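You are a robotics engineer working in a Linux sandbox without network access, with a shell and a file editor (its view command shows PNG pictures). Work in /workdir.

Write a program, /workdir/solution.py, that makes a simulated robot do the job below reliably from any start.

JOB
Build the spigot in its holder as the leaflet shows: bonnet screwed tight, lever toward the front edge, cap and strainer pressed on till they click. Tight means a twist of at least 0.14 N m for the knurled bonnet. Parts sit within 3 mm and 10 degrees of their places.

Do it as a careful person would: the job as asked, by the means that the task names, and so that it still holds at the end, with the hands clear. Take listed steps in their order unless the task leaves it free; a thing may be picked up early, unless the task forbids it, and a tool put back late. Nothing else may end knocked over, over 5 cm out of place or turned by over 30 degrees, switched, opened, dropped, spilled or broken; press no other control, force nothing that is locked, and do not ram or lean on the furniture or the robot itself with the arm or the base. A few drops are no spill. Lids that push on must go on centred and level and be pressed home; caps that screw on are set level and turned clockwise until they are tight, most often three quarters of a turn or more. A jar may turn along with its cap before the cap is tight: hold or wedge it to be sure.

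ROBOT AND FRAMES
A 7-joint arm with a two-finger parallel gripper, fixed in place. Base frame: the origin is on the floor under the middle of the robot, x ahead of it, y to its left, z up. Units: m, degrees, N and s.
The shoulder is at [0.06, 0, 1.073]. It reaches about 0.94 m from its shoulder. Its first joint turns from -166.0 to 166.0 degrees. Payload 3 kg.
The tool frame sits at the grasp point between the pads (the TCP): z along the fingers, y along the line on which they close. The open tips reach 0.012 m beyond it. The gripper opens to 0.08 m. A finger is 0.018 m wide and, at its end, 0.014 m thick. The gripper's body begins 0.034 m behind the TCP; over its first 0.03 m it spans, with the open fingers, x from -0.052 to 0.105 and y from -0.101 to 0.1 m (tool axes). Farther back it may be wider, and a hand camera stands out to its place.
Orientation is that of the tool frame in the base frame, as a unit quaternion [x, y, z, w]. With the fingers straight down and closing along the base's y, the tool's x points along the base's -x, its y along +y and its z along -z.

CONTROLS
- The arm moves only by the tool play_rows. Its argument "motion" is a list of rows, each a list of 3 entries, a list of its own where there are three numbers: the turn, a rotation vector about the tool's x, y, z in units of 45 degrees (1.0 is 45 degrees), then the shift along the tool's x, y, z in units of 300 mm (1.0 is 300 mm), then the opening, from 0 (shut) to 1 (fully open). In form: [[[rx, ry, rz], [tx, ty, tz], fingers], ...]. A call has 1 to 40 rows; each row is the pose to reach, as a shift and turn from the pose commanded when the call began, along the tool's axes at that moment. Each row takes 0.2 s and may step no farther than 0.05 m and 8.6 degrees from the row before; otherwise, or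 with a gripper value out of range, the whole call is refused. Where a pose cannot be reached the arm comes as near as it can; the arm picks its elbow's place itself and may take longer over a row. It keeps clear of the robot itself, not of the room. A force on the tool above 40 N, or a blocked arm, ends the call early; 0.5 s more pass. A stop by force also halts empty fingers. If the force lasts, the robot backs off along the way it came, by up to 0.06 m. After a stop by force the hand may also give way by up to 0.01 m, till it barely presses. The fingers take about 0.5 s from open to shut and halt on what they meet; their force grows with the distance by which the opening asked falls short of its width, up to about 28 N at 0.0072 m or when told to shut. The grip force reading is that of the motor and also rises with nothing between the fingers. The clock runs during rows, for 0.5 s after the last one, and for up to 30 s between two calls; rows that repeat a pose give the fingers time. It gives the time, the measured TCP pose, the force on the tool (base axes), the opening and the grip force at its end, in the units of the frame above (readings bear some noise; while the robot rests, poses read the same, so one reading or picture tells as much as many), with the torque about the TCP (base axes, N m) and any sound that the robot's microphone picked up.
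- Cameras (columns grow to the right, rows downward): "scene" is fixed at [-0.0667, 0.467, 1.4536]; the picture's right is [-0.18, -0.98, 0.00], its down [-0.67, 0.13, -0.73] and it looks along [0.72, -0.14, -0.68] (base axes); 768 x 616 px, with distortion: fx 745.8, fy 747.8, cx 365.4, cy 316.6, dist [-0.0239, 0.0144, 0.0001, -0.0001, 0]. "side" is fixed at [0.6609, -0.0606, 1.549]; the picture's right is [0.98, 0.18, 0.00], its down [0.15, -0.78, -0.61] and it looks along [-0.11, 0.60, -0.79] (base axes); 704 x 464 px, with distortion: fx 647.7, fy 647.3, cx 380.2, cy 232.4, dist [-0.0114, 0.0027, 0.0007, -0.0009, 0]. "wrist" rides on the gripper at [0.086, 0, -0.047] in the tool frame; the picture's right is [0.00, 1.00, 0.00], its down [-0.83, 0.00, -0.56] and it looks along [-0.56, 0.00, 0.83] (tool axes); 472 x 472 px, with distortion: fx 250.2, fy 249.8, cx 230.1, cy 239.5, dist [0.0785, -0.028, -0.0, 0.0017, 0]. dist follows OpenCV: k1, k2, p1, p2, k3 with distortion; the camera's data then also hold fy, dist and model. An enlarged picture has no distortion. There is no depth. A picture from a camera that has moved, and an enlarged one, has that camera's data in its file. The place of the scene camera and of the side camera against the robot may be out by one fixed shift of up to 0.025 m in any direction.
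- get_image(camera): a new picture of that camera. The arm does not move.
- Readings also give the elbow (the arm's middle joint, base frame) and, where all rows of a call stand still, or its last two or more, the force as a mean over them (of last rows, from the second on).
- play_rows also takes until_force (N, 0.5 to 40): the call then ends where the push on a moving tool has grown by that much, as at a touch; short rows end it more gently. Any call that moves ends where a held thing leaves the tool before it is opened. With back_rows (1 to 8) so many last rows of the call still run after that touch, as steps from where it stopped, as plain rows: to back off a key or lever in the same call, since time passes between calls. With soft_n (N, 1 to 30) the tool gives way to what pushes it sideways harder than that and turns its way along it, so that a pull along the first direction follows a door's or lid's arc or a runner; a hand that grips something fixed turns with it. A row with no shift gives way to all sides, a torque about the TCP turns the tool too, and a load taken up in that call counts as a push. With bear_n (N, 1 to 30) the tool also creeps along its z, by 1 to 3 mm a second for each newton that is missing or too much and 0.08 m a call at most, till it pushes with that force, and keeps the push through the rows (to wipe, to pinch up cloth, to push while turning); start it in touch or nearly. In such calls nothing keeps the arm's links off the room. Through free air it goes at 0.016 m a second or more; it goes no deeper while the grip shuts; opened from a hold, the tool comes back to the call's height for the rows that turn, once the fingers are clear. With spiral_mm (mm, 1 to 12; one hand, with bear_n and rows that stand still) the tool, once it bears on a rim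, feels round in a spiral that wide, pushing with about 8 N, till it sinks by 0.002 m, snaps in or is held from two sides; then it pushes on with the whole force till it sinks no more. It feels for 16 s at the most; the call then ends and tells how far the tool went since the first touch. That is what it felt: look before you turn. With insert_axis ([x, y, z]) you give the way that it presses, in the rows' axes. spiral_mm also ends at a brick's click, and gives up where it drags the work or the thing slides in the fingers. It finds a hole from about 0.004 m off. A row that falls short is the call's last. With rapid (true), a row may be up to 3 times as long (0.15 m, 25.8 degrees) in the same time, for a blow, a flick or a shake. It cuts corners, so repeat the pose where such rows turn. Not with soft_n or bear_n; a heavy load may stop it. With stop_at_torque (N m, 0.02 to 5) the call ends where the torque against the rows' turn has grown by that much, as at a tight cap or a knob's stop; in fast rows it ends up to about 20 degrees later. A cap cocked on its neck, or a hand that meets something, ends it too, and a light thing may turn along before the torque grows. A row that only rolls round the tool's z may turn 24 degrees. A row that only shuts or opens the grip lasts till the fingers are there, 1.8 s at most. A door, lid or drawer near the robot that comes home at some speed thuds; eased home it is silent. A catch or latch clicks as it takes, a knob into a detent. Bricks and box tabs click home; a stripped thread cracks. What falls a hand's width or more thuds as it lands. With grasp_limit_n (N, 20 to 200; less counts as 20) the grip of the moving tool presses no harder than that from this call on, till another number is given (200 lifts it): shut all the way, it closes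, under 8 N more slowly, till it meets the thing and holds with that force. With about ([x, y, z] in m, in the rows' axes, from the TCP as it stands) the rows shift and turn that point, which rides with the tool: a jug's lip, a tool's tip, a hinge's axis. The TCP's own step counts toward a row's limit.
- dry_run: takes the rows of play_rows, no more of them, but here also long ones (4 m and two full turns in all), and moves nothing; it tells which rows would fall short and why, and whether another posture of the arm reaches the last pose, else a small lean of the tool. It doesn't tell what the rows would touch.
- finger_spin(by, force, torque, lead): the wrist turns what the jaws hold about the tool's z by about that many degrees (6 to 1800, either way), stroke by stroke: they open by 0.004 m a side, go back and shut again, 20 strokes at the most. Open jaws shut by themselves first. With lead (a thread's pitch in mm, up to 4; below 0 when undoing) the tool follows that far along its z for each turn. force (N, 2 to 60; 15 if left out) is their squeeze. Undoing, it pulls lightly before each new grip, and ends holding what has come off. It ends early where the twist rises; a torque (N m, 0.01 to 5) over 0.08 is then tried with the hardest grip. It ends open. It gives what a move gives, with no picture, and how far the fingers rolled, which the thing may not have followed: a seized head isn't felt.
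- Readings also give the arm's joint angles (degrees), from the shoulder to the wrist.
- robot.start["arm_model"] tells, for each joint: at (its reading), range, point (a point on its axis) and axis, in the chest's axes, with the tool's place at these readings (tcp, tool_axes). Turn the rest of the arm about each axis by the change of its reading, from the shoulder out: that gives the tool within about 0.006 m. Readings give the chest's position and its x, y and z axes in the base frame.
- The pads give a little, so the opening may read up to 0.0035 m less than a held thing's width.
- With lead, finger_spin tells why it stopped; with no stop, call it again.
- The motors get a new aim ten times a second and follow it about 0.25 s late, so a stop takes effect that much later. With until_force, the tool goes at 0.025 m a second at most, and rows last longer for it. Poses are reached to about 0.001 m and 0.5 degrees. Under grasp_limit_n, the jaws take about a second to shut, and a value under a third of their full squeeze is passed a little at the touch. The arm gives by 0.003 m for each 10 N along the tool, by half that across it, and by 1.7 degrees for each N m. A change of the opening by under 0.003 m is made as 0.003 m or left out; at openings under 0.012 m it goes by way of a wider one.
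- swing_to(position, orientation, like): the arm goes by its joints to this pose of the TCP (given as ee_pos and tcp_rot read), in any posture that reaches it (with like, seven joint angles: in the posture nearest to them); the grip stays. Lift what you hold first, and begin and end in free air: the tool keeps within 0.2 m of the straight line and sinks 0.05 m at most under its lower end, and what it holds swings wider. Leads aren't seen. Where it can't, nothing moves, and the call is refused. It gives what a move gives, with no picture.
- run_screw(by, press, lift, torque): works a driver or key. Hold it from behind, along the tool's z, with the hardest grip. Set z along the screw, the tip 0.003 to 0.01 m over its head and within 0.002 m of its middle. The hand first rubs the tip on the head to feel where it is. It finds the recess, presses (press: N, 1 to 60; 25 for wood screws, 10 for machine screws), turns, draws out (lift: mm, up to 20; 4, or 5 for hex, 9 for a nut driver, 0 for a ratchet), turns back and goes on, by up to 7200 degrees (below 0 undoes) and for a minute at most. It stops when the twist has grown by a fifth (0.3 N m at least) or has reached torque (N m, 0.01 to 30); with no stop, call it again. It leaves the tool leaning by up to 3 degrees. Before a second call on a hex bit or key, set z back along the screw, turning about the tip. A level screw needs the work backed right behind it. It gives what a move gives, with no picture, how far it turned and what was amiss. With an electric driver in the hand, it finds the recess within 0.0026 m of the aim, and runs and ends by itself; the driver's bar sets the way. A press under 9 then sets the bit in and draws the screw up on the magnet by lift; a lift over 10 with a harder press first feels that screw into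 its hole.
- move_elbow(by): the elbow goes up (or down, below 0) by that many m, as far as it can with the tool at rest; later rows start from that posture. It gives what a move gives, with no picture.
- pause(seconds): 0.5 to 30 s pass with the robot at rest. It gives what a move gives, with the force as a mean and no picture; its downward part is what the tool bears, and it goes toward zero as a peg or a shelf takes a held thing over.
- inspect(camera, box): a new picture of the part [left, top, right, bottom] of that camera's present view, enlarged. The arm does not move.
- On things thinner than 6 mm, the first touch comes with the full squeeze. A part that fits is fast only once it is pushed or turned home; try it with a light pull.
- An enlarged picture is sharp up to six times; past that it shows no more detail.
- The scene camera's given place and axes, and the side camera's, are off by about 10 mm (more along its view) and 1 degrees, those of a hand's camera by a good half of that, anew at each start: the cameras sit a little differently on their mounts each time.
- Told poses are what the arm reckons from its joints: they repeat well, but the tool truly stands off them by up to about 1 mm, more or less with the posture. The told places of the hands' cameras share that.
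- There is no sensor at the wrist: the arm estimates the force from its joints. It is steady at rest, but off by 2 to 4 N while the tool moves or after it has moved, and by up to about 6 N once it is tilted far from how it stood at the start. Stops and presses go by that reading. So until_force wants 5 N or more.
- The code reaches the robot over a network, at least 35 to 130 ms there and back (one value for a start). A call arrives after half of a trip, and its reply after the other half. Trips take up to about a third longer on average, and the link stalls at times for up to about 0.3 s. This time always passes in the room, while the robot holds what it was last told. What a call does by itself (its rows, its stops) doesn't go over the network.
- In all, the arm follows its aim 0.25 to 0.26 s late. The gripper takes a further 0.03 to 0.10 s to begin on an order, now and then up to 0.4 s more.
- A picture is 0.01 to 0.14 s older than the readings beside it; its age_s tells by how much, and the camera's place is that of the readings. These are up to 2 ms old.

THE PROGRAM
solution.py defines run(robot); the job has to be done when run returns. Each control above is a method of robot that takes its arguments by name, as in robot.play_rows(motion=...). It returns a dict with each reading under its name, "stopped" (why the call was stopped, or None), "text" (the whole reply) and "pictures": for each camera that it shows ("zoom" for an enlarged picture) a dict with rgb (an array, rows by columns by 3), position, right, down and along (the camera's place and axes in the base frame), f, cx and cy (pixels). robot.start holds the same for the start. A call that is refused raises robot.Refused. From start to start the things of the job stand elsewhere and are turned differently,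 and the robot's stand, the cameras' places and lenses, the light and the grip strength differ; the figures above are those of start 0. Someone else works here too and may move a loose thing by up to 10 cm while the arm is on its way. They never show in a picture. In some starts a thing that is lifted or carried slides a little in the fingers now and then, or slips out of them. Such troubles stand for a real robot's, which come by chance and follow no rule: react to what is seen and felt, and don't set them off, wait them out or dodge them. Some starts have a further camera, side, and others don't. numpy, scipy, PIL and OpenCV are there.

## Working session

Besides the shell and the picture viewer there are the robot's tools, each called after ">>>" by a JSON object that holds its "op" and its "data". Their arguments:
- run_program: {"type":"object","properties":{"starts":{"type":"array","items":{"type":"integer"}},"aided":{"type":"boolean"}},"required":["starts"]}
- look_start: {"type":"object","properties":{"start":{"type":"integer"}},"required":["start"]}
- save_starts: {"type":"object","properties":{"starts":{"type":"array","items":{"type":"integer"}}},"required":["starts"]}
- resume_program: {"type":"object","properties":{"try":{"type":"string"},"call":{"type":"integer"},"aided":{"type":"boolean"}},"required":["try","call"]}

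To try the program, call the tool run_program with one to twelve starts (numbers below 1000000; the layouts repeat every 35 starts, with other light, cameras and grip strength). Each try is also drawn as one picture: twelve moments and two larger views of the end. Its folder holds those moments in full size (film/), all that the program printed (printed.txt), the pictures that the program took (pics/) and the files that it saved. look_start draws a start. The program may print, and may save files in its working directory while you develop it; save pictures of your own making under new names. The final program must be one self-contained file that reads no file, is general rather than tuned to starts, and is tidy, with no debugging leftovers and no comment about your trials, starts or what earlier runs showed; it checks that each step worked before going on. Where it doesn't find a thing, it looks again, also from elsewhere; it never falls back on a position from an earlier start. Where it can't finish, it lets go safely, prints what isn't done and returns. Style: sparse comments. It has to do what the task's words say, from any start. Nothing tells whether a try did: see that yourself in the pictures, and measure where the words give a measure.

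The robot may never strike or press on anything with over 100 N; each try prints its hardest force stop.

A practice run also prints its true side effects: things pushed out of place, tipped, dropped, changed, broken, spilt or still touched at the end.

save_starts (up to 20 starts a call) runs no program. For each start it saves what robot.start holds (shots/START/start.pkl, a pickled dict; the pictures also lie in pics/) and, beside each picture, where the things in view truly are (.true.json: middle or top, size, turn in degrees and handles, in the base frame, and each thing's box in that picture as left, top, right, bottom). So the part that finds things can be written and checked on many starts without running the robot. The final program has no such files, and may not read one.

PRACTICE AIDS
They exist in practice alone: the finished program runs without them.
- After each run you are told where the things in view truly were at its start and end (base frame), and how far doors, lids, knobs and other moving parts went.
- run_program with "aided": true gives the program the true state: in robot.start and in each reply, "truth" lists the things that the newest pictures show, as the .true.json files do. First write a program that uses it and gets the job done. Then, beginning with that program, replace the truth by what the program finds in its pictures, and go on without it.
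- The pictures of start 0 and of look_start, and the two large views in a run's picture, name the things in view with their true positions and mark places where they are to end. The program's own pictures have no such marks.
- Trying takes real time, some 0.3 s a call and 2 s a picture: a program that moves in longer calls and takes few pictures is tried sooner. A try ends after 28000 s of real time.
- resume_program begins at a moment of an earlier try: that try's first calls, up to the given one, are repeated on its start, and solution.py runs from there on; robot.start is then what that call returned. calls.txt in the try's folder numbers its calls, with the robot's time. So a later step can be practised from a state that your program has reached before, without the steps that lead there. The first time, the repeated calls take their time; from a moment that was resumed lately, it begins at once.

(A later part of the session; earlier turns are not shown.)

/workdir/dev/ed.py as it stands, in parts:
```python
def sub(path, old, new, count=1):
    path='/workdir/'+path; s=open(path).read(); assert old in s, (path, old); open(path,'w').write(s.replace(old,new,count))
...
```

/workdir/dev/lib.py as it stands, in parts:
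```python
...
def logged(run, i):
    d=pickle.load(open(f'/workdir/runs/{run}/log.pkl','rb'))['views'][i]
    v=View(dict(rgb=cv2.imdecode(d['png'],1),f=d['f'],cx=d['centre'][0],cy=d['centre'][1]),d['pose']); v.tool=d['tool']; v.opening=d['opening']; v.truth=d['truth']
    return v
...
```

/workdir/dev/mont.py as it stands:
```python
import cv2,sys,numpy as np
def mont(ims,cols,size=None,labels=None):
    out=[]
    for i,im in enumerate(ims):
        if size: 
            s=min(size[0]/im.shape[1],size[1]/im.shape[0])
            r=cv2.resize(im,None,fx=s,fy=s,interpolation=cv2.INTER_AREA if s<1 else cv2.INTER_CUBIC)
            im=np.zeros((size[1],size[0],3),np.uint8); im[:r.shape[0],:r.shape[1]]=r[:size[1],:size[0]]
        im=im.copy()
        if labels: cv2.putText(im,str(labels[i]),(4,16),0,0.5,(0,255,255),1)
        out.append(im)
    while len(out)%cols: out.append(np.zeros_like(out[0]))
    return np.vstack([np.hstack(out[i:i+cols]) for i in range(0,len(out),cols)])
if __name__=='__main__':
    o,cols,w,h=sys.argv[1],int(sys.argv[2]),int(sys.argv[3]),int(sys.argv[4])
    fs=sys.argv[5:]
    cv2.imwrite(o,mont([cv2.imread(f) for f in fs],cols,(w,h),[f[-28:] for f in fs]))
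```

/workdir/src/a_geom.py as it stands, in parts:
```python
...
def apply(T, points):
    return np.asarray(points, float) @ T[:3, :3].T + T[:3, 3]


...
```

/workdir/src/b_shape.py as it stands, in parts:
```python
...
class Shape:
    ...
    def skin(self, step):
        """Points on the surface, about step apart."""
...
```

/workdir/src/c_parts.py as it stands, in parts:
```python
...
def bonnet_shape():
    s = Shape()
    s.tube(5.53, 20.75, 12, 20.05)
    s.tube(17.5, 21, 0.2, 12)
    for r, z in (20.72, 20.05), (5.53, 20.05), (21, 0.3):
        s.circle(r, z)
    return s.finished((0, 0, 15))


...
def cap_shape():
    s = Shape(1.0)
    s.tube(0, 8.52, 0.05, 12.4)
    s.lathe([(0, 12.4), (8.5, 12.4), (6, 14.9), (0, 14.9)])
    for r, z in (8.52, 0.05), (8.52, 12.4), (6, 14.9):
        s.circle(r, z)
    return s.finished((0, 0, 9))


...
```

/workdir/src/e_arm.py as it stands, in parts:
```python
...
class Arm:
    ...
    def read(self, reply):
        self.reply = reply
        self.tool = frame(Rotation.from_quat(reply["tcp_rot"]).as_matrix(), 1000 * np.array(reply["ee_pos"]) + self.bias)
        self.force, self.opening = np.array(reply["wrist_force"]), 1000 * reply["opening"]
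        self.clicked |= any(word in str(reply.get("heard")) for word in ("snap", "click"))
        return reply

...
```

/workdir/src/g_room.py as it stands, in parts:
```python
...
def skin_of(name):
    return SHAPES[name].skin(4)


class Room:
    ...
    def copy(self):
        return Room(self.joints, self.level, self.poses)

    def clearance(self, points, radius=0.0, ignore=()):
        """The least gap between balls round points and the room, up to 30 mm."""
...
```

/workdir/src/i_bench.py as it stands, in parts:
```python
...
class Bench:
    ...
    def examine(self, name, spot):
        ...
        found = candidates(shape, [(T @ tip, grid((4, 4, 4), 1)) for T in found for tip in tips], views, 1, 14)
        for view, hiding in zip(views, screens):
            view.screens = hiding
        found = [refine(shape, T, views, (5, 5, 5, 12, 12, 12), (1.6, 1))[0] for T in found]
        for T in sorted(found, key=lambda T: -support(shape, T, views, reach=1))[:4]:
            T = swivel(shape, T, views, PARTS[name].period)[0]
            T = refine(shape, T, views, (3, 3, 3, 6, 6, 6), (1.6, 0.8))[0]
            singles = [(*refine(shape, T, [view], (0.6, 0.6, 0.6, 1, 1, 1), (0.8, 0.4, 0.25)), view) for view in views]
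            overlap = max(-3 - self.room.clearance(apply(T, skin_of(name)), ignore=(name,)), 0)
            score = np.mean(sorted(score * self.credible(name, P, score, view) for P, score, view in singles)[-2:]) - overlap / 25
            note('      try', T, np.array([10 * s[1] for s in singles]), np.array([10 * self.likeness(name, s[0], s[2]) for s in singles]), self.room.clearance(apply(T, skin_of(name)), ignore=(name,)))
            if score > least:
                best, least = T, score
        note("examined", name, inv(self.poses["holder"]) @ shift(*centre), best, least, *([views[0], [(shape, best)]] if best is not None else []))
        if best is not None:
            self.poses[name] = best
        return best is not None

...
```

```bash
cd /workdir && cat src/j_job.py
```

```text
# ---------------------------------------------------------------- taking and leaving parts

class Hands(Bench):

    def __init__(self, robot):
        super().__init__(robot)
        self.planner, self.width, self.squashed = Planner(self.room), 0.0, False

    def refit(self, name, extent):
        """Looks closely at a thing where it is thought to lie. Returns how far off it is, or None if it isn't there."""
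        shape, before = SHAPES[name], self.poses[name]
        view = self.sight(name, before, 2 * shape.radius + 2 * extent + 6)
        if len(visible(shape, before, view)[0]) < 15:
            return 0
        upright = abs(before[2, 2]) > 0.999
        wobble = 0.2 if upright else 3
        slack = 5, 5, 0.5, wobble, wobble, 6
        stayed, moved = refine(shape, before, [view], slack), search(shape, [before], [view], (extent, extent, 0), 1.5, slack, keep=6)
        note("   stayed", stayed[1], (inv(before) @ stayed[0])[:3, 3], "moved", moved[1], (inv(before) @ moved[0])[:3, 3])
        T = max((stayed[0], stayed[1] + 0.04), moved, key=lambda fit: fit[1] * self.likeness(name, fit[0], view))[0]
        T, score = swivel(shape, T, [view], PARTS[name].period if name in PARTS else 0)
        note(name, "lies", T, score, "change", inv(before) @ T, view, [(shape, T)])
        if not self.credible(name, T, score, view):
            return None
        T = nudge(T, np.r_[0, 0, 0, np.degrees(np.cross(T[:3, 2] * T[2, 2], Z)) * upright], apply(T, shape.middle))
        self.poses[name] = shift(z=max(self.room.level - apply(T, shape.corners)[:, 2].min(), 0)) @ T
        return norm((T - before)[:3, 3])

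    def confirm(self, name, extent):
        """Refits a part, and if it has shifted, what lies beside it. It is forgotten if it isn't there."""
        off = self.refit(name, extent)
        if name in self.built:
            return
        place = self.poses[name][:3, 3]
        if off is None:
            if norm(self.last_seen.get(name, 0) - place) < 15:
                self.fallen.add(name)
            self.last_seen[name] = self.poses.pop(name)[:3, 3]
            raise Again(f"the {name} is not where it was")
        for other in ("rest", *self.loose(name)) if off > 1.2 and extent > 5 else ():
            if other in self.poses and SHAPES[other].distance(apply(inv(self.poses[other]), place[None]))[0] < 55:
                self.refit(other, extent)

    def loose(self, but):
        return [name for name in PARTS if name in self.poses and name not in self.built and name != but]

    def in_hand(self):
        """Measures how the part sits in the fingers."""
        arm, name = self.arm, self.holding
        if arm.opening < 0.5 * self.width or arm.reply["grasp_force"] < 1:
            self.lose()
        view = self.sight(name, arm.tool @ self.held, 2 * SHAPES[name].radius + 20)
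        prior, axes = view.tool @ self.held, view.tool[:3, :3]
        if name == "gasket" and not self.squashed:
            # Seen edge on, the shading on its round wall would pass for its outline.
            step = 0.6 * view.scale(prior[:3, 3]) * view.edge_normal
            view.drop_edges(self.coloured(name, view, view.edge_at + step) & self.coloured(name, view, view.edge_at - step))
        if self.squashed:
            # The picture can't tell both a ring's width and its distance.
            starts, play = [(ring_shape(name, arm.opening + more), prior) for more in (0, 0.5, 1, 1.5, 2)], 0.02
        else:
            starts, play = [(SHAPES[name], shift(*axes @ step) @ prior) for step in (0 * X, 3 * X, -3 * X, 3 * Z, -3 * Z)], 2
        fits = [(*refine(shape, T, [view], (play, 0.3, 2, 1, 4, 1.5), (2.5, 1.5, 0.8, 0.4, 0.25), prior, axes), shape) for shape, T in starts]
        T, score, shape = max(fits, key=lambda fit: fit[1])
        if score < FOUND:
            slid = [view.tool @ turn(Y, a) @ self.held for a in range(-30, 31, 6)]
            T, score = max((T, score), search(shape, slid, [view], (10, 10, 10), 2, (3, 3, 3, 4, 4, 4)), key=lambda fit: fit[1])
        note("in hand", inv(view.tool) @ T, score, "change", (inv(view.tool) @ T - self.held)[:3, 3], rotvec(inv(view.tool) @ T @ inv(self.held)), "open", arm.opening, arm.reply["grasp_force"], view, [(shape, T)])
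        if score > 0.3:
            self.held = inv(view.tool) @ T

    def lose(self):
        name, self.holding = self.holding, None
        self.fallen.add(name)
        self.last_seen[name] = self.arm.tool[:3, 3]
        raise Again(f"the {name} has left the fingers")

    def grasp(self, name, choose):
        """Shuts the fingers on a part by the hold that choose(its pose) gives. False if that gives none."""
        arm = self.arm
        for attempt in range(5):
            hold = choose(self.poses[name])
            if hold is None:
                return False
            self.poses[name], self.width, tool = hold.lying, hold.width, hold.lying @ hold.grasp
            note(name, "plan lean %.0f roll %.0f" % (between(-Z, tool[:3, 2]), arm.joints.roll(tool)), "G", hold.grasp, hold.width)
            if attempt and near(arm.tool, tool @ BACK, 12, 16):
                break
            arm.asked = self.width + PLAY
            if not self.go(tool @ BACK):
                raise Again(f"the way to the {name} is not clear")
            self.confirm(name, 8)
        arm.asked = self.width + PLAY
        arm.move(tool @ BACK)
        self.planner.tried.append(tool)
        try:
            if arm.move(tool @ shift(z=-12), 8, until_force=8):
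                raise Again(f"the fingers met something above the {name}")
            self.confirm(name, 3)
            end = shift(*(self.poses[name] - hold.lying)[:3, 3]) @ tool
            if arm.follow([end @ shift(z=-d) for d in (9, 5, 2.5, 1.5, 0.8, 0.3, 0)], until_force=8):
                raise Again(f"the fingers met something beside the {name}")
            lightly = hold.across and name == "gasket"
            arm.grip(self.width - 2.2 if lightly else 0)
            if arm.opening > self.width + 0.7 or lightly and arm.reply["grasp_force"] > 15:
                arm.grip(self.width + PLAY)
                raise Again(f"the fingers caught more than the {name}")
        except Again:
            arm.move(tool @ BACK)
            raise
        self.holding, self.held = name, inv(arm.tool) @ self.poses.pop(name)
        self.squashed = name in RINGS and hold.across
        if self.squashed:
            self.held = self.held @ turn(Z, heading(self.held[1, :3]) - 90)
        return True

    def lift(self):
        self.arm.move(shift(z=25) @ self.arm.aim, 8)
        self.in_hand()

    def let_go(self):
        arm = self.arm
        arm.ease()
        self.poses[self.holding], self.holding = arm.tool @ self.held, None
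        arm.grip(self.width + PLAY)
        arm.move(arm.aim @ BACK, 12)

    def set_down(self):
        """Leaves the held part on a free spot of the bench, or failing that, right below."""
        arm, name = self.arm, self.holding
        for _ in range(4):
            before = self.held
            _, T, settled = self.planner.leave(name, inv(before), self.width, self.planner.free_spots(name))
            if T is None:
                break
            note(name, "set down at", inv(self.poses["holder"]) @ T, "settles", inv(self.poses["holder"]) @ settled)
            arrived = self.go(shift(z=20) @ T @ inv(self.held))
            self.in_hand()
            if arrived and abs(self.held - before).max() < 1:
                arm.move(shift(z=-0.3) @ T @ inv(self.held), 3, loaded=True, until_force=6)
                self.let_go()
                self.poses[name] = settled
                self.planner.used.append(settled)
                if not near(T, settled, 5, 5) or abs(settled[2, 2]) < 0.5:
                    self.fallen.add(name)
                return
        arm.move(shift(z=self.room.level - arm.aim[2, 3]) @ arm.aim, 5, until_force=6)
        self.let_go()
        self.fallen.add(name)

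    def move_aside(self, name):
        if self.grasp(name, lambda T: self.planner.plan_aside(name, T, self.arm.tool)):
            self.lift()
            self.set_down()
            return True
        return False

    def shove(self, name):
        """Pushes a fallen part out into the open. False if there is no way to."""
        arm, way = self.arm, self.planner.plan_shove(name)
        if way is None:
            return False
        start, push, arm.asked = *way, 0
        note(name, "shove", start, push)
        self.planner.tried.append(start)
        if self.go(start @ BACK):
            if not arm.move(start, 4, until_force=8):
                arm.move(shift(*push) @ start, 4, until_force=8)
            arm.move(arm.aim @ BACK)
            self.last_seen[name] = self.poses.pop(name)[:3, 3] + 0.8 * push
        return True


# ---------------------------------------------------------------- the job

class Job(Hands):

    def seat(self, name):
        return self.poses[PARTS[name].base] @ PARTS[name].seat

    def remeasure(self, names, slack, followers, size):
        """Fits things on the holder afresh, as one piece; their followers are taken to have moved with them."""
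        T, shape = self.poses[names[0]], Shape()
        for name in names:
            shape.add(SHAPES[name], inv(T) @ self.poses[name])
        shape.finished(SHAPES[names[0]].middle)
        view = self.sight(names[0], T, size)
        view.screens = [screen for screen in view.screens if all(screen[0] is not SHAPES[name] for name in names)]
        guesses = [T @ turn(Z, a) for a in np.unique(np.arange(-3, 4) * slack[5])]
        moved = search(shape, guesses, [view], 2.5 * np.array(slack)[[0, 0, 2]], 0.7, (slack[0], slack[0], *slack[2:]))[0]
        stayed, moved = (refine(shape, P, [view], slack, (0.8, 0.4, 0.25), T, T[:3, :3]) for P in (T, moved))
        P, score = moved if moved[1] > stayed[1] + 0.03 else stayed
        note("   again", names[0], inv(T) @ P, score, view, [(shape, P)])
        if score > 0.35:
            for other in {*names, *followers}:
                self.poses[other] = P @ inv(T) @ self.poses[other]

    def check_base(self, name):
        self.remeasure(["holder"], (0.6, 0.6, 0.6, 0, 0, 0), self.built, 125)
        if self.built:
            stack = [other for other in ("body", "bonnet") if other in self.built and other != name or other == "body"]
            self.remeasure(stack, (1.6, 0.5, 0.05, 0, 0, 1.5), self.built, 120)
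        if PARTS[name].base == "core" and "cap" not in self.built:
            self.remeasure(["core"], (0.4, 0.4, 0.05, 0.3, 0.3, 2), (), 75)

    def shank_error(self):
        """The shift from where the shank's tip is thought to be to where it is seen."""
        shape, T = SHAPES["shank"], self.poses["body"]
        view = self.sight("body", T @ shift(*shape.middle - SHAPES["body"].middle), 45)
        P = search(shape, [T], [view], (1.5, 1.5, 1.5), 0.5, (0.5, 0.5, 0.5, 0, 0, 0))[0]
        P, score = refine(shape, P, [view], (0.5, 0.7, 0.5, 0, 0, 0), (0.4, 0.25), T, T[:3, :3])
        note("   shank", (inv(T) @ P)[:3, 3], score, view, [(shape, P)])
        return shift(*(P - T)[:3, 3] * (score > FOUND))

    def insert(self):
        """Brings the held part to its base and in, and lets it go there."""
        arm, name = self.arm, self.holding
        part = PARTS[name]
        for attempt in range(5):
            way = self.planner.deliver(name, self.seat(name), self.held, self.width)
            if way is None:
                break
            relative, drop, error = inv(self.poses[part.base]) @ way[0], way[1], np.eye(4)

            def tool_at(short):
                return error @ self.poses[part.base] @ relative @ shift(z=short) @ inv(self.held)

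            note(name, "deliver lean %.0f roll %.0f drop %.1f" % (between(-Z, tool_at(0)[:3, 2]), arm.joints.roll(tool_at(0)), drop))
            hover, before = tool_at(part.mouth + HOVER), self.held
            perch = tool_at(part.mouth + 16) @ shift(y=-22 if attempt % 2 else 22)
            roomy = self.room.gap(arm.joints.path(hover, perch, 8), self.width, apply(self.held, skin_of(name))) > 3
            arrived = self.go(perch if roomy else hover)
            self.in_hand()
            if not arrived or abs(self.held - before).max() > 2:
                continue
            self.check_base(name)
            arm.move(tool_at(part.mouth + HOVER))
            self.in_hand()
            if name in ON_SHANK:
                error = self.shank_error()
            arm.settle(tool_at(part.mouth + 3))
            arm.clicked = False
            if not arm.move(tool_at(drop - 0.5), 2.5, loaded=True, until_force=part.force) and name in CLICKING and not drop:
                arm.push(tool_at(0), -way[0][:3, 2], 14, 7, True, 0)
            self.in_hand()
            off = inv(error @ self.poses[part.base] @ relative) @ arm.tool @ self.held
            note(name, "inserted", off, arm.force, arm.clicked)
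            if off[2, 3] < part.caught:
                return self.let_go()
            arm.move(shift(*(part.mouth + HOVER + 3 - off[2, 3]) * self.seat(name)[:3, 2]) @ arm.tool, 5)
            self.in_hand()
        self.set_down()
        raise Again(f"the {name} would not go in")

    def shortfall(self, name):
        """How far a part on the holder is from its seat, as seen from here; None if it isn't to be seen there."""
        self.check_base(name)
        part, shape, seat = PARTS[name], SHAPES[name], self.seat(name)
        seat = seat @ turn(Z, heading((inv(seat) @ self.poses.get(name, seat))[:3, 0]))
        view = self.sight(name, seat @ shift(z=part.caught / 2), 2 * shape.radius + part.caught + 14)
        step = 10 if name in RINGS else 4
        for steps in dict(seal=2, gasket=1).get(name, 0), 3:
            turns = grid((0, 0, 12), 2) if name == "lever" and not steps else step * grid((steps, steps, 0), 1)
            guesses = [seat @ shift(z=z) @ turn(cocked) for z in np.arange(1, part.caught + 5, 3) for cocked in turns]
            T = search(shape, guesses, [view], (1.5, 1.5, 1.5), 0.5, np.repeat([0.5, 2 + steps * step / 3], 3), keep=6)[0]
            prior = frame(T[:3, :3], apply(seat, (0, 0, (inv(seat) @ T)[2, 3])))
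            play = 0.7 if steps or name == "body" else 0.3
            slack = play, play, 3, 2, 2, 4 if part.period else 0
            T, score = refine(shape, T, [view], slack, (0.4, 0.25), prior, seat[:3, :3])
            note(name, "on base", inv(self.seat(name)) @ T, score, view, [(shape, T)])
            if score > FOUND:
                break
        if score < FOUND or between(view.eye - seat[:3, 3], seat[:3, 2]) < 18 or not self.credible(name, T, score, view):
            return None
        self.poses[name] = T
        if name not in self.built:
            self.built.append(name)
        return (inv(seat) @ T)[2, 3]

    def measure(self, name):
        """The same, from other sides too if need be."""
        short = self.shortfall(name)
        for _ in self.circle(apply(self.seat(name), SHAPES[name].middle), 3) if short is None else ():
            if (short := self.shortfall(name)) is not None:
                break
        if short is None:
            self.built = [other for other in self.built if other != name]
            self.poses.pop(name, None)
            self.fallen.add(name)
            raise Again(f"the {name} is not on its base")
        return short

    def press(self, name, press, short, force):
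        """Pushes a part toward its seat with the fingertips. Returns how far from the press's end they stopped."""
        arm, base = self.arm, PARTS[name].base
        end = self.planner.pressing(name, press, self.seat(name), short)
        if end is None:
            raise Unfinished(f"there is no room to press the {name} home")
        note(name, "press lean %.0f roll %.0f" % (between(-Z, end[:3, 2]), arm.joints.roll(end)))
        relative, way, arm.asked = inv(self.poses[base]) @ end, -self.seat(name)[:3, 2], press.opening
        before = shift(*-(short - press.leaves + 4) * way)
        self.planner.tried.append(end)
        if not self.go(before @ end @ BACK):
            return short
        self.check_base(name)
        end, off = self.poses[base] @ relative, (self.poses[name] - self.seat(name))[:3] @ (0, 0, press.top, 1)
        off = np.clip(off - way * (off @ way), -press.follow, press.follow)
        if name == "gasket":
            # It cocks and jams unless the push eases it off the side of the shank that it drags on.
            across = np.cross(way, end[:3, 1])
            dragging = across * np.clip(across @ (0.4 * Z + 6 * self.poses[name][:3, 2] * (self.poses[name][:3, 2] @ way)), -1, 1)
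            note("   dragging", dragging * 10)
            end, off = shift(*2.5 * dragging) @ end, -0.8 * dragging
        arm.move(shift(*off) @ before @ end, 10, until_force=8)
        arm.push(end, way, force, 0.5 if press.aside else 4, name in CLICKING, off)
        felt = (end - arm.tool)[:3, 3] @ way
        arm.move(before @ end, 8)
        arm.move(before @ end @ BACK, 15)
        return felt

    def press_home(self, name, short):
        for press in PRESSES[name]:
            for harder in (0, 5, 10, 10):
                if self.arm.clicked and short < 2 if name in CLICKING else short < press.leaves + 0.7:
                    break
                felt, short = self.press(name, press, short, press.force + harder), self.measure(name)
                note(name, "felt", felt, "seen", short)
                if short < press.leaves + 2:
                    short = min(short, press.leaves + max(felt, 0))
        note("   truth", truths(self.arm, name, "body"))
        if name in CLICKING and not self.arm.clicked:
            self.doubts.append(f"the {name} was not heard to click")
        seat = self.seat(name)
        self.poses[name] = seat @ turn(Z, heading((inv(seat) @ self.poses[name])[:3, 0])) @ shift(z=max(short, 0))
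        return short

    def screw(self, short):
        """Turns the bonnet down till it is tight."""
        arm = self.arm
        for _ in range(5):
            tools = [self.seat("bonnet") @ shift(z=short) @ touch(PARTS["bonnet"].grips[0].floor, a, 0) for a in range(0, 360, 10)]
            tool, before = tools[int(np.argmin(self.planner.costs(tools)))], self.poses["body"]
            arm.asked = PARTS["bonnet"].grips[0].width + PLAY
            if not self.go(tool @ BACK):
                continue
            self.check_base("bonnet")
            stuck = arm.move(shift(*(self.poses["body"] - before)[:3, 3]) @ tool, 8, until_force=8)
            tight = not stuck and any(arm.spin(720, 0.27, 2) for _ in range(3))
            arm.move(arm.aim @ BACK, 12)
            short = self.measure("bonnet")
            if tight and short < 1:
                centring = shift(*(self.poses["bonnet"] - self.seat("bonnet"))[:2, 3])
                self.poses.update({name: centring @ self.poses[name] for name in self.built})
                self.poses["bonnet"] = self.seat("bonnet")
                return short
        raise Unfinished("the bonnet is not tight")

    def read_core(self):
        """The bonnet may have dragged the core round."""
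        guesses = [self.seat("core") @ turn(Z, a) for a in range(0, 180, 6)]
        for _ in chain([None], self.circle(apply(guesses[0], 50 * Z), 4)):
            view = self.sight("core", guesses[0] @ shift(z=20), 45)
            T = search(SHAPES["core"], guesses, [view], (2, 2, 1.5), 0.5, (0.6, 0.6, 0.5, 0.3, 0.3, 3), keep=8)[0]
            T, score = swivel(SHAPES["core"], T, [view], 180)
            note("core after bonnet", inv(self.poses["holder"]) @ T, score, view, [(SHAPES["core"], T)])
            if score > 0.58:
                self.poses["core"] = T
                self.poses["core"] = self.seat("core") @ turn(Z, wrap(self.yaw("core"), 180) - self.yaw("liner"))
                return
        raise Unfinished("the core's flats can't be made out")

    def yaw(self, name):
        return heading((inv(self.poses["holder"]) @ self.poses[name])[:3, 0])

    def point_lever(self):
        """Turns the lever toward the front edge; it has some play on the core, so it first goes a little farther."""
        for _ in range(3):
            yaw = self.yaw("lever")
            note("lever yaw", yaw, "core", self.yaw("core"), truths(self.arm, "bonnet", "core", "lever", "seal"))
            if abs(yaw) < 4 or not self.grasp("lever", lambda T: self.planner.plan_shift("lever", T, T @ turn(Z, -yaw), self.arm.tool)):
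                return
            start, past = self.arm.tool @ self.held, -yaw - 5 * np.sign(yaw)
            pivot = shift(*start[:3, 3])
            angles = [*np.linspace(0, past, int(abs(past) / 4) + 2), past, -yaw, -yaw]
            self.arm.follow([pivot @ turn(Z, a) @ inv(pivot) @ start @ inv(self.held) for a in angles], loaded=True)
            note("   turned", self.arm.force, np.array(self.arm.reply["moment"]) * 100)
            self.let_go()
            self.poses["core"] = self.poses["core"] @ turn(Z, -self.yaw("core"))
            self.measure("lever")

    def centre_body(self):
        """The pushes along the shank leave the body at one end of its play in the holder; the strainer draws it back."""
        for _ in range(3):
            self.check_base("strainer")
            change = self.seat("body") @ inv(self.poses["body"])
            note("body off", inv(self.seat("body")) @ self.poses["body"])
            if abs(apply(change, [self.poses[name][:3, 3] for name in PARTS]) - [self.poses[name][:3, 3] for name in PARTS]).max() < 1.2:
                return
            if not self.grasp("strainer", lambda T: self.planner.plan_shift("strainer", T, change @ T, self.arm.tool)):
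                return
            goal = self.seat("body") @ PARTS["strainer"].seat
            goal = goal @ turn(Z, heading((inv(goal) @ self.arm.tool @ self.held)[:3, 0]))
            self.arm.move(shift(*(goal - self.arm.tool @ self.held)[:3, 3] * (1, 1, 0)) @ self.arm.aim, 1, until_force=8)
            self.let_go()
            for name in self.built:
                self.poses[name] = self.poses[name] if name == "strainer" else change @ self.poses[name]

    def locate(self, name):
        """Finds a part that has gone astray, on its base or on the bench."""
        if name in self.poses:
            return
        if name in self.fallen and norm((self.last_seen.get(name, 0) - self.seat(name)[:3, 3])[:2]) < 60:
            for _ in self.circle(apply(self.seat(name), SHAPES[name].middle), 2):
                if self.shortfall(name) is not None:
                    return
        if not self.hunt(name):
            raise Unfinished(f"the {name} was not found")

    def fit(self, name):
        """One step of the leaflet."""
        self.locate(name)
        if name not in self.built:
            if not self.grasp(name, lambda T: self.planner.plan(name, T, self.seat(name), self.arm.tool)):
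                self.make_room(name)
                raise Again(f"the {name} had to be set down first")
            self.lift()
            self.insert()
        short = self.measure(name)
        if name in PRESSES:
            short = self.press_home(name, short)
        elif name == "bonnet":
            short = self.screw(short)
            self.read_core()
        elif name == "lever":
            self.point_lever()
        if short > 2:
            raise Unfinished(f"the {name} did not go home")

    def persist(self, step, *arguments):
        for _ in range(12):
            try:
                return step(*arguments)
            except Again as trouble:
                note("AGAIN", trouble)
                reason = str(trouble)
        raise Unfinished(reason)

    def make_room(self, name):
        """Moves a part to a free spot, or first a neighbour that is in the hand's way."""
        self.locate(name)
        if self.move_aside(name):
            return
        other = self.planner.blocker(name, self.loose(name), self.arm.tool)
        note("blocker", other)
        self.planner.crowded.append(self.poses[name][:3, 3])
        if other and self.move_aside(other):
            raise Again(f"the {other} was in the way of the {name}")
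        if name in self.fallen and self.shove(name):
            raise Again(f"the {name} lies where it can't be taken")
        raise Unfinished(f"the {name} can't be reached")

    def prepare(self):
        self.find_holder()
        self.circle_holder()
        self.survey()
        note("DONE", "survey")
        for name in list(hemmed_in(self.room, self.arm.tool)):
            note("hemmed in", name)
            with suppress(Unfinished):
                self.persist(self.make_room, name)
        note("DONE", "prepare")

    def build(self):
        for name in PARTS:
            if name not in self.built:
                self.persist(self.fit, name)
                note("DONE", name)
        self.persist(self.centre_body)

    def withdraw(self):
        if self.holding:
            with suppress(Again):
                self.set_down()
        if "holder" in self.poses and not self.go(self.parking()):
            self.soar(self.parking())
```

```bash
cd /workdir && cat dev/t35.py && cat dev/ed.py && cat dev/lib.py && cat dev/hook.py && cat dev/sum.sh && cat dev/n.sh
```

```text
exec(open('dev/lib.py').read())
SC=[0]
def note(*a):
    if a[0].strip()=='try' and os.environ.get('V'): print('    ',apply(a[1],(0,0,20)).round(1),a[1][:3,2].round(2),a[2].round(1),a[3].round(0),round(a[4],1))
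    if a[0]=='examined': SC[0]=a[4]
ims=[];lab=[]
part=sys.argv[1]
for run in sys.argv[2:]:
    run,_,sel=run.partition(':')
    L=pickle.load(open(f'runs/043_start{run}/log.pkl','rb')); D=L['views']
    def V(i):
        d=D[i]; v=View(dict(rgb=cv2.imdecode(d['png'],1),f=d['f'],cx=d['centre'][0],cy=d['centre'][1]),d['pose']); v.tool=d['tool']; return v
    for k,d in enumerate(L['drops']):
        if sel and str(k) not in sel.split(','): continue
        job=Job.__new__(Job); job.holding=None; job.built=[]; job.bench=d['bench']; job.room=Room(None); job.room.level=d['level']; job.poses=job.room.poses; job.poses.update(d['poses'])
        class A: pass
        job.arm=A(); job.arm.opening=80; vs=[V(i) for i in d['views']]; it=iter(vs); job.arm.look=lambda *a:next(it); job.circle=lambda *a:range(len(vs))
        n=d['name']; t0=time.time(); r=job.examine(n,d['spot'])
        if isinstance(r,tuple): score,T,scores,cl=r; rank=[f[0] for f in job.fits_].index(score)
        else: score,T,scores,cl,rank=SC[0]*r,job.poses.get(n,np.eye(4)),[],0,0
        c=apply(T,(SHAPES[n].corners.min(0)+SHAPES[n].corners.max(0))/2*((1,1,1) if n!='body' else (0,0,1))); t=d['truth']
        print(f'{run}.{k} {n} {score:.2f}',np.round(scores,2),'rank',rank,'clear %.1f'%cl,'err',(c-np.array(t['centre'])*1000).round(0),'tilt %.0f/%d'%(between(T[:3,2],Z),t['tilt']),'%.0fs'%(time.time()-t0),flush=True)
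        ims.append(overlay(vs[0],[(SHAPES[n],T)])); lab.append(f'{run}.{k} {n}')
cv2.imwrite(f'v/{part}.png',mont(ims,8,(240,240),lab))
def sub(path, old, new, count=1):
    path='/workdir/'+path; s=open(path).read(); assert old in s, (path, old); open(path,'w').write(s.replace(old,new,count))
def cut(path, start, end, new):
    path='/workdir/'+path; s=open(path).read(); a=s.index(start); b=s.index(end,a) if end else len(s); open(path,'w').write(s[:a]+new+s[b:])
import glob,os,pickle,sys,time
for _f in sorted(glob.glob('/workdir/src/*.py')): exec(compile(open(_f).read(),_f,'exec'))
from mont import mont
def told(c): return frame(np.array([c['right'],c['down'],c['along']]).T,np.array(c['position'])*1000)
def overlay(view,items,zoom=1):
    im=cv2.resize(view.rgb[:,:,::-1],None,fx=zoom,fy=zoom,interpolation=cv2.INTER_CUBIC).copy()
    for shape,T in items:
        p,t=visible(shape,T,view)
        if not len(p): continue
        px=max(0.2*view.scale(apply(T,shape.middle)),1.2)
        g=gaps(view,T,p,t,px)[1]
        for a,gg in zip(view.project(apply(T,p)),g):
            cv2.circle(im,tuple(int(round(((x+.5)*zoom-.5)*8)) for x in a),9,(0,255,0) if np.isfinite(gg) else (255,0,255),-1,cv2.LINE_AA,3)
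    return im
def logged(run, i):
    d=pickle.load(open(f'/workdir/runs/{run}/log.pkl','rb'))['views'][i]
    v=View(dict(rgb=cv2.imdecode(d['png'],1),f=d['f'],cx=d['centre'][0],cy=d['centre'][1]),d['pose']); v.tool=d['tool']; v.opening=d['opening']; v.truth=d['truth']
    return v
def edge_image(view,zoom=2):
    im=cv2.resize(view.rgb[:,:,::-1],None,fx=zoom,fy=zoom,interpolation=cv2.INTER_CUBIC).copy()
    for a in view.edge_at: cv2.circle(im,tuple(int(round(((x+.5)*zoom-.5)*8)) for x in a),5,(0,0,255),-1,cv2.LINE_AA,3)
    return im


# ---- development hooks
import pickle as _pk, time as _time, os as _os, traceback as _tb
_LOG, _OV, _CALLS, _JOB = [], [], [0], []
_T0 = _time.time()
_NOTES = open('notes.txt', 'w')
def _fmt(a):
    if isinstance(a, np.ndarray) and a.shape == (4, 4):
        r = rotvec(a)
        if np.linalg.norm(r) < 12: return "[%.2f %.2f %.2f | %.1f %.1f %.1f]" % (*a[:3, 3], *r)
        return "[%.1f %.1f %.1f | z %.3f %.3f %.3f yaw %.1f]" % (*a[:3, 3], *a[:3, 2], heading(a[:3, 0]))
    if isinstance(a, np.ndarray): return str(a.round(1).tolist())
    if isinstance(a, float): return "%.2f" % a
    return str(a)
def note(*a):
    a = list(a)
    if len(a) > 1 and isinstance(a[-2], View):
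        items, view = a.pop(), a.pop(); pts = []
        if a[0].strip() == 'sight': return
        for shape, T in items:
            p, t = visible(shape, T, view)
            if len(p): pts.append((view.project(apply(T, p)), np.isfinite(gaps(view, T, p, t, max(0.2 * view.scale(apply(T, shape.middle)), 1.2))[1])))
        _LOG[view.index]['marks'] = pts; a.append('#%d' % view.index)
    print("c%d" % _CALLS[0], *[_fmt(x) for x in a], file=_NOTES, flush=True)
    if str(a[0]) == 'DONE' and _JOB: _state(_JOB[0], a[1])
def truths(arm, *names):
    return [(t['name'].split()[1], t['centre'], t['yaw'], t['tilt']) for t in arm.reply.get('truth') or [] if t['name'].split()[1] in names]
def _state(job, tag):
    _pk.dump(dict(call=_CALLS[0], poses=job.poses, built=job.built, fallen=job.fallen, he=job.arm.eye_error, level=job.room.level, asked=job.arm.asked, bias=job.arm.bias, bench=job.bench, start=job.arm.robot.start), open(f'state_{tag}.pkl', 'wb'))
_picture = Arm.picture
def _logged(self, camera, box):
    v = _picture(self, camera, box); v.index = len(_LOG)
    _LOG.append(dict(png=cv2.imencode('.png', v.rgb)[1], f=v.f, centre=v.centre, pose=v.pose, tool=getattr(v, 'tool', None), opening=self.opening,
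                     truth=self.reply.get('truth'), joints=self.reply['joint angles'], t=self.reply['time_s'], call=_CALLS[0],
                     poses=dict(_JOB[0].poses) if _JOB else None, held=(_JOB[0].holding, _JOB[0].held) if _JOB else None))
    return v
Arm.picture = _logged
_init = Bench.__init__
def _remember(self, robot):
    _JOB.append(self); _init(self, Counted(robot))
Bench.__init__ = _remember
def _save(**more):
    _pk.dump(dict(views=_LOG, **more), open('log.pkl', 'wb'))
class Counted:
    def __init__(self, robot): self._robot, self.start, self.Refused = robot, robot.start, robot.Refused
    def __getattr__(self, name):
        f = getattr(self._robot, name)
        def call(**kw):
            r = f(**kw); _CALLS[0] += 1
            if r.get('heard'): note('   heard', r['heard'], 'in', name)
            return r
        return call
class Resumed:
    def __init__(self, robot, old):
        self._robot = robot
        self.start = {**old, **robot.start, 'pictures': old['pictures'], 'arm_model': old['arm_model']}
    def __getattr__(self, name): return getattr(self._robot, name)
def restored(robot, path):
    d = _pk.load(open(path, 'rb')); job = Job(Resumed(robot, d['start'])); _CALLS[0] = d['call']
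    job.poses.update(d['poses']); job.built, job.fallen, job.arm.eye_error, job.room.level, job.arm.asked = d['built'], d['fallen'], d['he'], d['level'], d['asked']
    job.leaflet_score, job.bench = 0.9, d.get('bench', np.array([-0.2, -0.1, 5]))
    job.arm.bias = d['bias']; job.arm.read(robot.start); job.arm.aim = job.arm.tool
    return job
#!/bin/bash
for d in /workdir/runs/$1_start*; do echo "== $(basename $d)"; grep -E "AGAIN|FAILED|hemmed|END|heard|body off|lever yaw|set down|no route|passed its limit|blocked" $d/notes.txt | cut -c1-${W:-110}; done
#!/bin/bash
# usage: n.sh run from to  -- compact notes between two patterns
sed -n "/${2:-.}/,/${3:-^NEVER}/p" /workdir/runs/$1/notes.txt | grep -v "again holder" | sed 's/stopped: stopped in row \([0-9]*\): the force.*as far along as the tool got/STOP row \1/; s/; chest.*//' | cut -c1-${W:-165}
```

```bash
cd /workdir && cp -r src /tmp/src_064 && python3 - <<'E'
exec(open('dev/ed.py').read())
sub('src/c_parts.py',"for r, z in (8.52, 0.05), (8.52, 12.4), (6, 14.9):","for r, z in (3.5, 0.05), (8.52, 0.05), (8.52, 12.4), (6, 14.9):")
sub('src/c_parts.py',"for r, z in (20.72, 20.05), (5.53, 20.05), (21, 0.3):","for r, z in (20.72, 20.05), (5.53, 20.05), (21, 0.3), (18.75, 0.2), (17.4, 1.5), (7.05, 12):")
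sub('src/i_bench.py',"""            overlap = max(-3 - self.room.clearance(apply(T, skin_of(name)), ignore=(name,)), 0)
""","""            skin = apply(T, skin_of(name))
            overlap = max(-3 - self.room.clearance(skin, ignore=(name,)), 2 * (centre[2] - 1 - skin[:, 2].min()), 0)
""")
sub('src/i_bench.py',"self.room.clearance(apply(T, skin_of(name)), ignore=(name,)))\n            if score > least","self.room.clearance(skin, ignore=(name,)))\n            if score > least")
E
export OMP_NUM_THREADS=1; (timeout 560 python3 dev/t35.py a 0 1 12 13 > /tmp/t35a.txt 2>&1 &) ; timeout 560 python3 dev/t35.py b 5 7 9 > /tmp/t35b.txt 2>&1; sleep 20; cat /tmp/t35a.txt /tmp/t35b.txt
```

```text
0.0 seal 0.88 [] rank 0 clear 0.0 err [-1. -1.  0.] tilt 1/180 25s
0.1 gasket 0.81 [] rank 0 clear 0.0 err [-0. -1.  0.] tilt 90/90 40s
0.2 strainer 0.74 [] rank 0 clear 0.0 err [-1. -1. -0.] tilt 93/93 55s
0.3 lever 0.00 [] rank 0 clear 0.0 err [-521. -414. -740.] tilt 0/0 47s
0.4 bonnet 0.82 [] rank 0 clear 0.0 err [-1. -0. -0.] tilt 179/180 57s
0.5 core 0.72 [] rank 0 clear 0.0 err [-1.  0. -0.] tilt 90/90 57s
0.6 body 0.73 [] rank 0 clear 0.0 err [-0. -0. -0.] tilt 0/0 84s
1.0 gasket 0.77 [] rank 0 clear 0.0 err [1. 2. 0.] tilt 20/20 40s
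1.1 strainer 0.63 [] rank 0 clear 0.0 err [-0.  2. -0.] tilt 60/60 63s
1.2 lever 0.77 [] rank 0 clear 0.0 err [-1.  2. -0.] tilt 1/180 46s
5.0 strainer 0.68 [] rank 0 clear 0.0 err [-0. -2. -1.] tilt 93/93 49s
5.1 lever 0.84 [] rank 0 clear 0.0 err [ 0. -2. -1.] tilt 9/171 49s
5.2 core 0.68 [] rank 0 clear 0.0 err [-0. -1. -1.] tilt 90/90 41s
5.3 liner 0.65 [] rank 0 clear 0.0 err [ 0. -1. -1.] tilt 70/70 35s
5.4 body 0.81 [] rank 0 clear 0.0 err [ 1. -1. -0.] tilt 0/0 90s
7.0 gasket 0.55 [] rank 0 clear 0.0 err [-2.  1.  8.] tilt 94/90 14s
7.1 strainer 0.59 [] rank 0 clear 0.0 err [-1.  1. -1.] tilt 93/93 50s
7.2 lever 0.81 [] rank 0 clear 0.0 err [-1.  1. -1.] tilt 0/0 47s
7.3 bonnet 0.64 [] rank 0 clear 0.0 err [-0.  0. -1.] tilt 89/90 58s
7.4 core 0.66 [] rank 0 clear 0.0 err [-1.  1. -1.] tilt 90/90 61s
```

```bash
cd /workdir; ps aux | grep -c "t35" ; cat /tmp/t35a.txt /tmp/t35b.txt; grep -n "overlap\|3.5, 0.05\|18.75" src/*.py | cut -c1-200
```

```text
1
0.0 seal 0.88 [] rank 0 clear 0.0 err [-1. -1.  0.] tilt 1/180 25s
0.1 gasket 0.81 [] rank 0 clear 0.0 err [-0. -1.  0.] tilt 90/90 40s
0.2 strainer 0.74 [] rank 0 clear 0.0 err [-1. -1. -0.] tilt 93/93 55s
0.3 lever 0.00 [] rank 0 clear 0.0 err [-521. -414. -740.] tilt 0/0 47s
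0.4 bonnet 0.82 [] rank 0 clear 0.0 err [-1. -0. -0.] tilt 179/180 57s
0.5 core 0.72 [] rank 0 clear 0.0 err [-1.  0. -0.] tilt 90/90 57s
0.6 body 0.73 [] rank 0 clear 0.0 err [-0. -0. -0.] tilt 0/0 84s
1.0 gasket 0.77 [] rank 0 clear 0.0 err [1. 2. 0.] tilt 20/20 40s
1.1 strainer 0.63 [] rank 0 clear 0.0 err [-0.  2. -0.] tilt 60/60 63s
1.2 lever 0.77 [] rank 0 clear 0.0 err [-1.  2. -0.] tilt 1/180 46s
5.0 strainer 0.68 [] rank 0 clear 0.0 err [-0. -2. -1.] tilt 93/93 49s
5.1 lever 0.84 [] rank 0 clear 0.0 err [ 0. -2. -1.] tilt 9/171 49s
5.2 core 0.68 [] rank 0 clear 0.0 err [-0. -1. -1.] tilt 90/90 41s
5.3 liner 0.65 [] rank 0 clear 0.0 err [ 0. -1. -1.] tilt 70/70 35s
5.4 body 0.81 [] rank 0 clear 0.0 err [ 1. -1. -0.] tilt 0/0 90s
7.0 gasket 0.55 [] rank 0 clear 0.0 err [-2.  1.  8.] tilt 94/90 14s
7.1 strainer 0.59 [] rank 0 clear 0.0 err [-1.  1. -1.] tilt 93/93 50s
7.2 lever 0.81 [] rank 0 clear 0.0 err [-1.  1. -1.] tilt 0/0 47s
7.3 bonnet 0.64 [] rank 0 clear 0.0 err [-0.  0. -1.] tilt 89/90 58s
7.4 core 0.66 [] rank 0 clear 0.0 err [-1.  1. -1.] tilt 90/90 61s
src/c_parts.py:105:    for r, z in (20.72, 20.05), (5.53, 20.05), (21, 0.3), (18.75, 0.2), (17.4, 1.5), (7.05, 12):
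src/c_parts.py:132:    for r, z in (3.5, 0.05), (8.52, 0.05), (8.52, 12.4), (6, 14.9):
src/i_bench.py:253:            overlap = max(-3 - self.room.clearance(skin, ignore=(name,)), 2 * (centre[2] - 1 - skin[:, 2].min()), 0)
src/i_bench.py:254:            score = np.mean(sorted(score * self.credible(name, P, score, view) for P, score, view in singles)[-2:]) - overlap / 25
```

```bash
cd /workdir && export OMP_NUM_THREADS=1; (V=1 timeout 500 python3 dev/t35.py a 0:3 > /tmp/t35a.txt 2>&1 &) ; cat dev/t64.py; ls runs/063_start55; grep -n "cap" runs/063_start55/notes.txt | head -20 | cut -c1-200; sleep 70; cat /tmp/t35a.txt
```

```text
exec(open('dev/lib.py').read())
def note(*a): pass
def scan(shape,T,views,rs,zs):
    out=[]
    for r in rs:
        for z in zs:
            s=Shape(0.8); s.circle(r,z); hits=n=0
            for v in views:
                px=max(0.15*v.scale(T[:3,3]),0.8); g=gaps(v,T,s.points,s.tangents,px)[1]; hits+=np.nansum(np.clip(1-abs(g)/px/1.3,0,1)); n+=len(g)
            out.append((round(hits/n,2),round(r,2),round(z,2)))
    out.sort(reverse=True); keep=[]
    for o in out:
        if all(abs(o[1]-k[1])>0.7 or abs(o[2]-k[2])>2.5 for k in keep): keep.append(o)
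    print([tuple(map(float,k)) for k in keep[:7]])
L=pickle.load(open('runs/043_start0/log.pkl','rb')); d=L['drops'][4]; vs=[logged('043_start0',i) for i in d['views'][:3]]
T=search(SHAPES['bonnet'],[shift(*np.array(d['truth']['centre'])*1000+10*Z)@OVER],vs,(4,4,2),1,(3,3,1,1,1,0))[0]; print(T[:3,3])
scan(SHAPES['bonnet'],T,vs,np.arange(4.5,21.5,0.15),np.r_[0:3:0.3,9:16:0.4])
L=pickle.load(open('runs/043_start12/log.pkl','rb')); d=L['drops'][2]; vs=[logged('043_start12',i) for i in d['views'][:3]]
T,s=search(SHAPES['cap'],[shift(*np.array(d['truth']['centre'])*1000)@turn(Z,a)@SIDE@shift(z=-7.5) for a in range(0,360,10)],vs,(4,4,2),1,(3,3,1,4,4,4),keep=12); print(T[:3,3],s)
scan(SHAPES['cap'],T,vs[:1],np.arange(2,6,0.1),[0.05])
cv2.imwrite('v/m1.png',mont([cv2.getRectSubPix(overlay(v,[(SHAPES['cap'],T)],4),(400,400),tuple(map(float,4*v.project(apply(T,7*Z))))) for v in vs],3,(400,400),['']*3))
calls.txt
film
film.png
log.pkl
notes.txt
pics
printed.txt
solution.py
53:c146 cap shove [619.4 429.5 753.8 | z 0.000 0.000 -1.000 yaw -120.0] [-65.8, -23.9, 0.0]
54:c156 spot [120.00 -170.00 14.00 | -0.0 0.1 -0.2] cap 0.92 #29
59:c164 examined cap [121.30 -171.28 -0.02 | -0.0 0.1 -0.2] [557.7 382.9 751.9 | z -0.000 0.006 -1.000 yaw 31.1] 0.90 #30
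     [496.1 391.3 746.1] [-0.6  0.8  0. ] [6.1 6.3 5.7] [10. 10. 10.] -3.2
     [496.1 391.3 746.1] [-0.6  0.8  0. ] [6.1 6.3 5.7] [10. 10. 10.] -3.2
     [495.9 391.2 746.1] [-0.6  0.8  0. ] [6.1 6.3 5.7] [10. 10. 10.] -3.2
     [496.1 391.3 746.1] [-0.6  0.8  0. ] [6.1 6.3 5.7] [10. 10. 10.] -3.2
0.3 lever 0.00 [] rank 0 clear 0.0 err [-521. -414. -740.] tilt 0/0 45s
```

```bash
cd /workdir && export OMP_NUM_THREADS=1; cat > dev/t65.py <<'E'
exec(open('dev/lib.py').read())
def note(*a): pass
L=pickle.load(open('runs/043_start0/log.pkl','rb')); d=L['drops'][3]; print(d['truth'], d['spot'], d['level'])
vs=[logged('043_start0',i) for i in d['views'][:3]]
cv2.imwrite('v/m1.png',mont([v.rgb[:,:,::-1].copy() for v in vs],3,(470,470),['']*3))
E
python3 dev/t65.py
```

```text
{'name': 'spigot lever', 'centre': [0.521, 0.393, 0.746], 'size': [0.02, 0.062, 0.012], 'yaw': 126.0, 'tilt': 0, 'foot_top_z': [0.74, 0.752]} [509.56235685 388.20290181 749.90368575] 739.9036857537916
```

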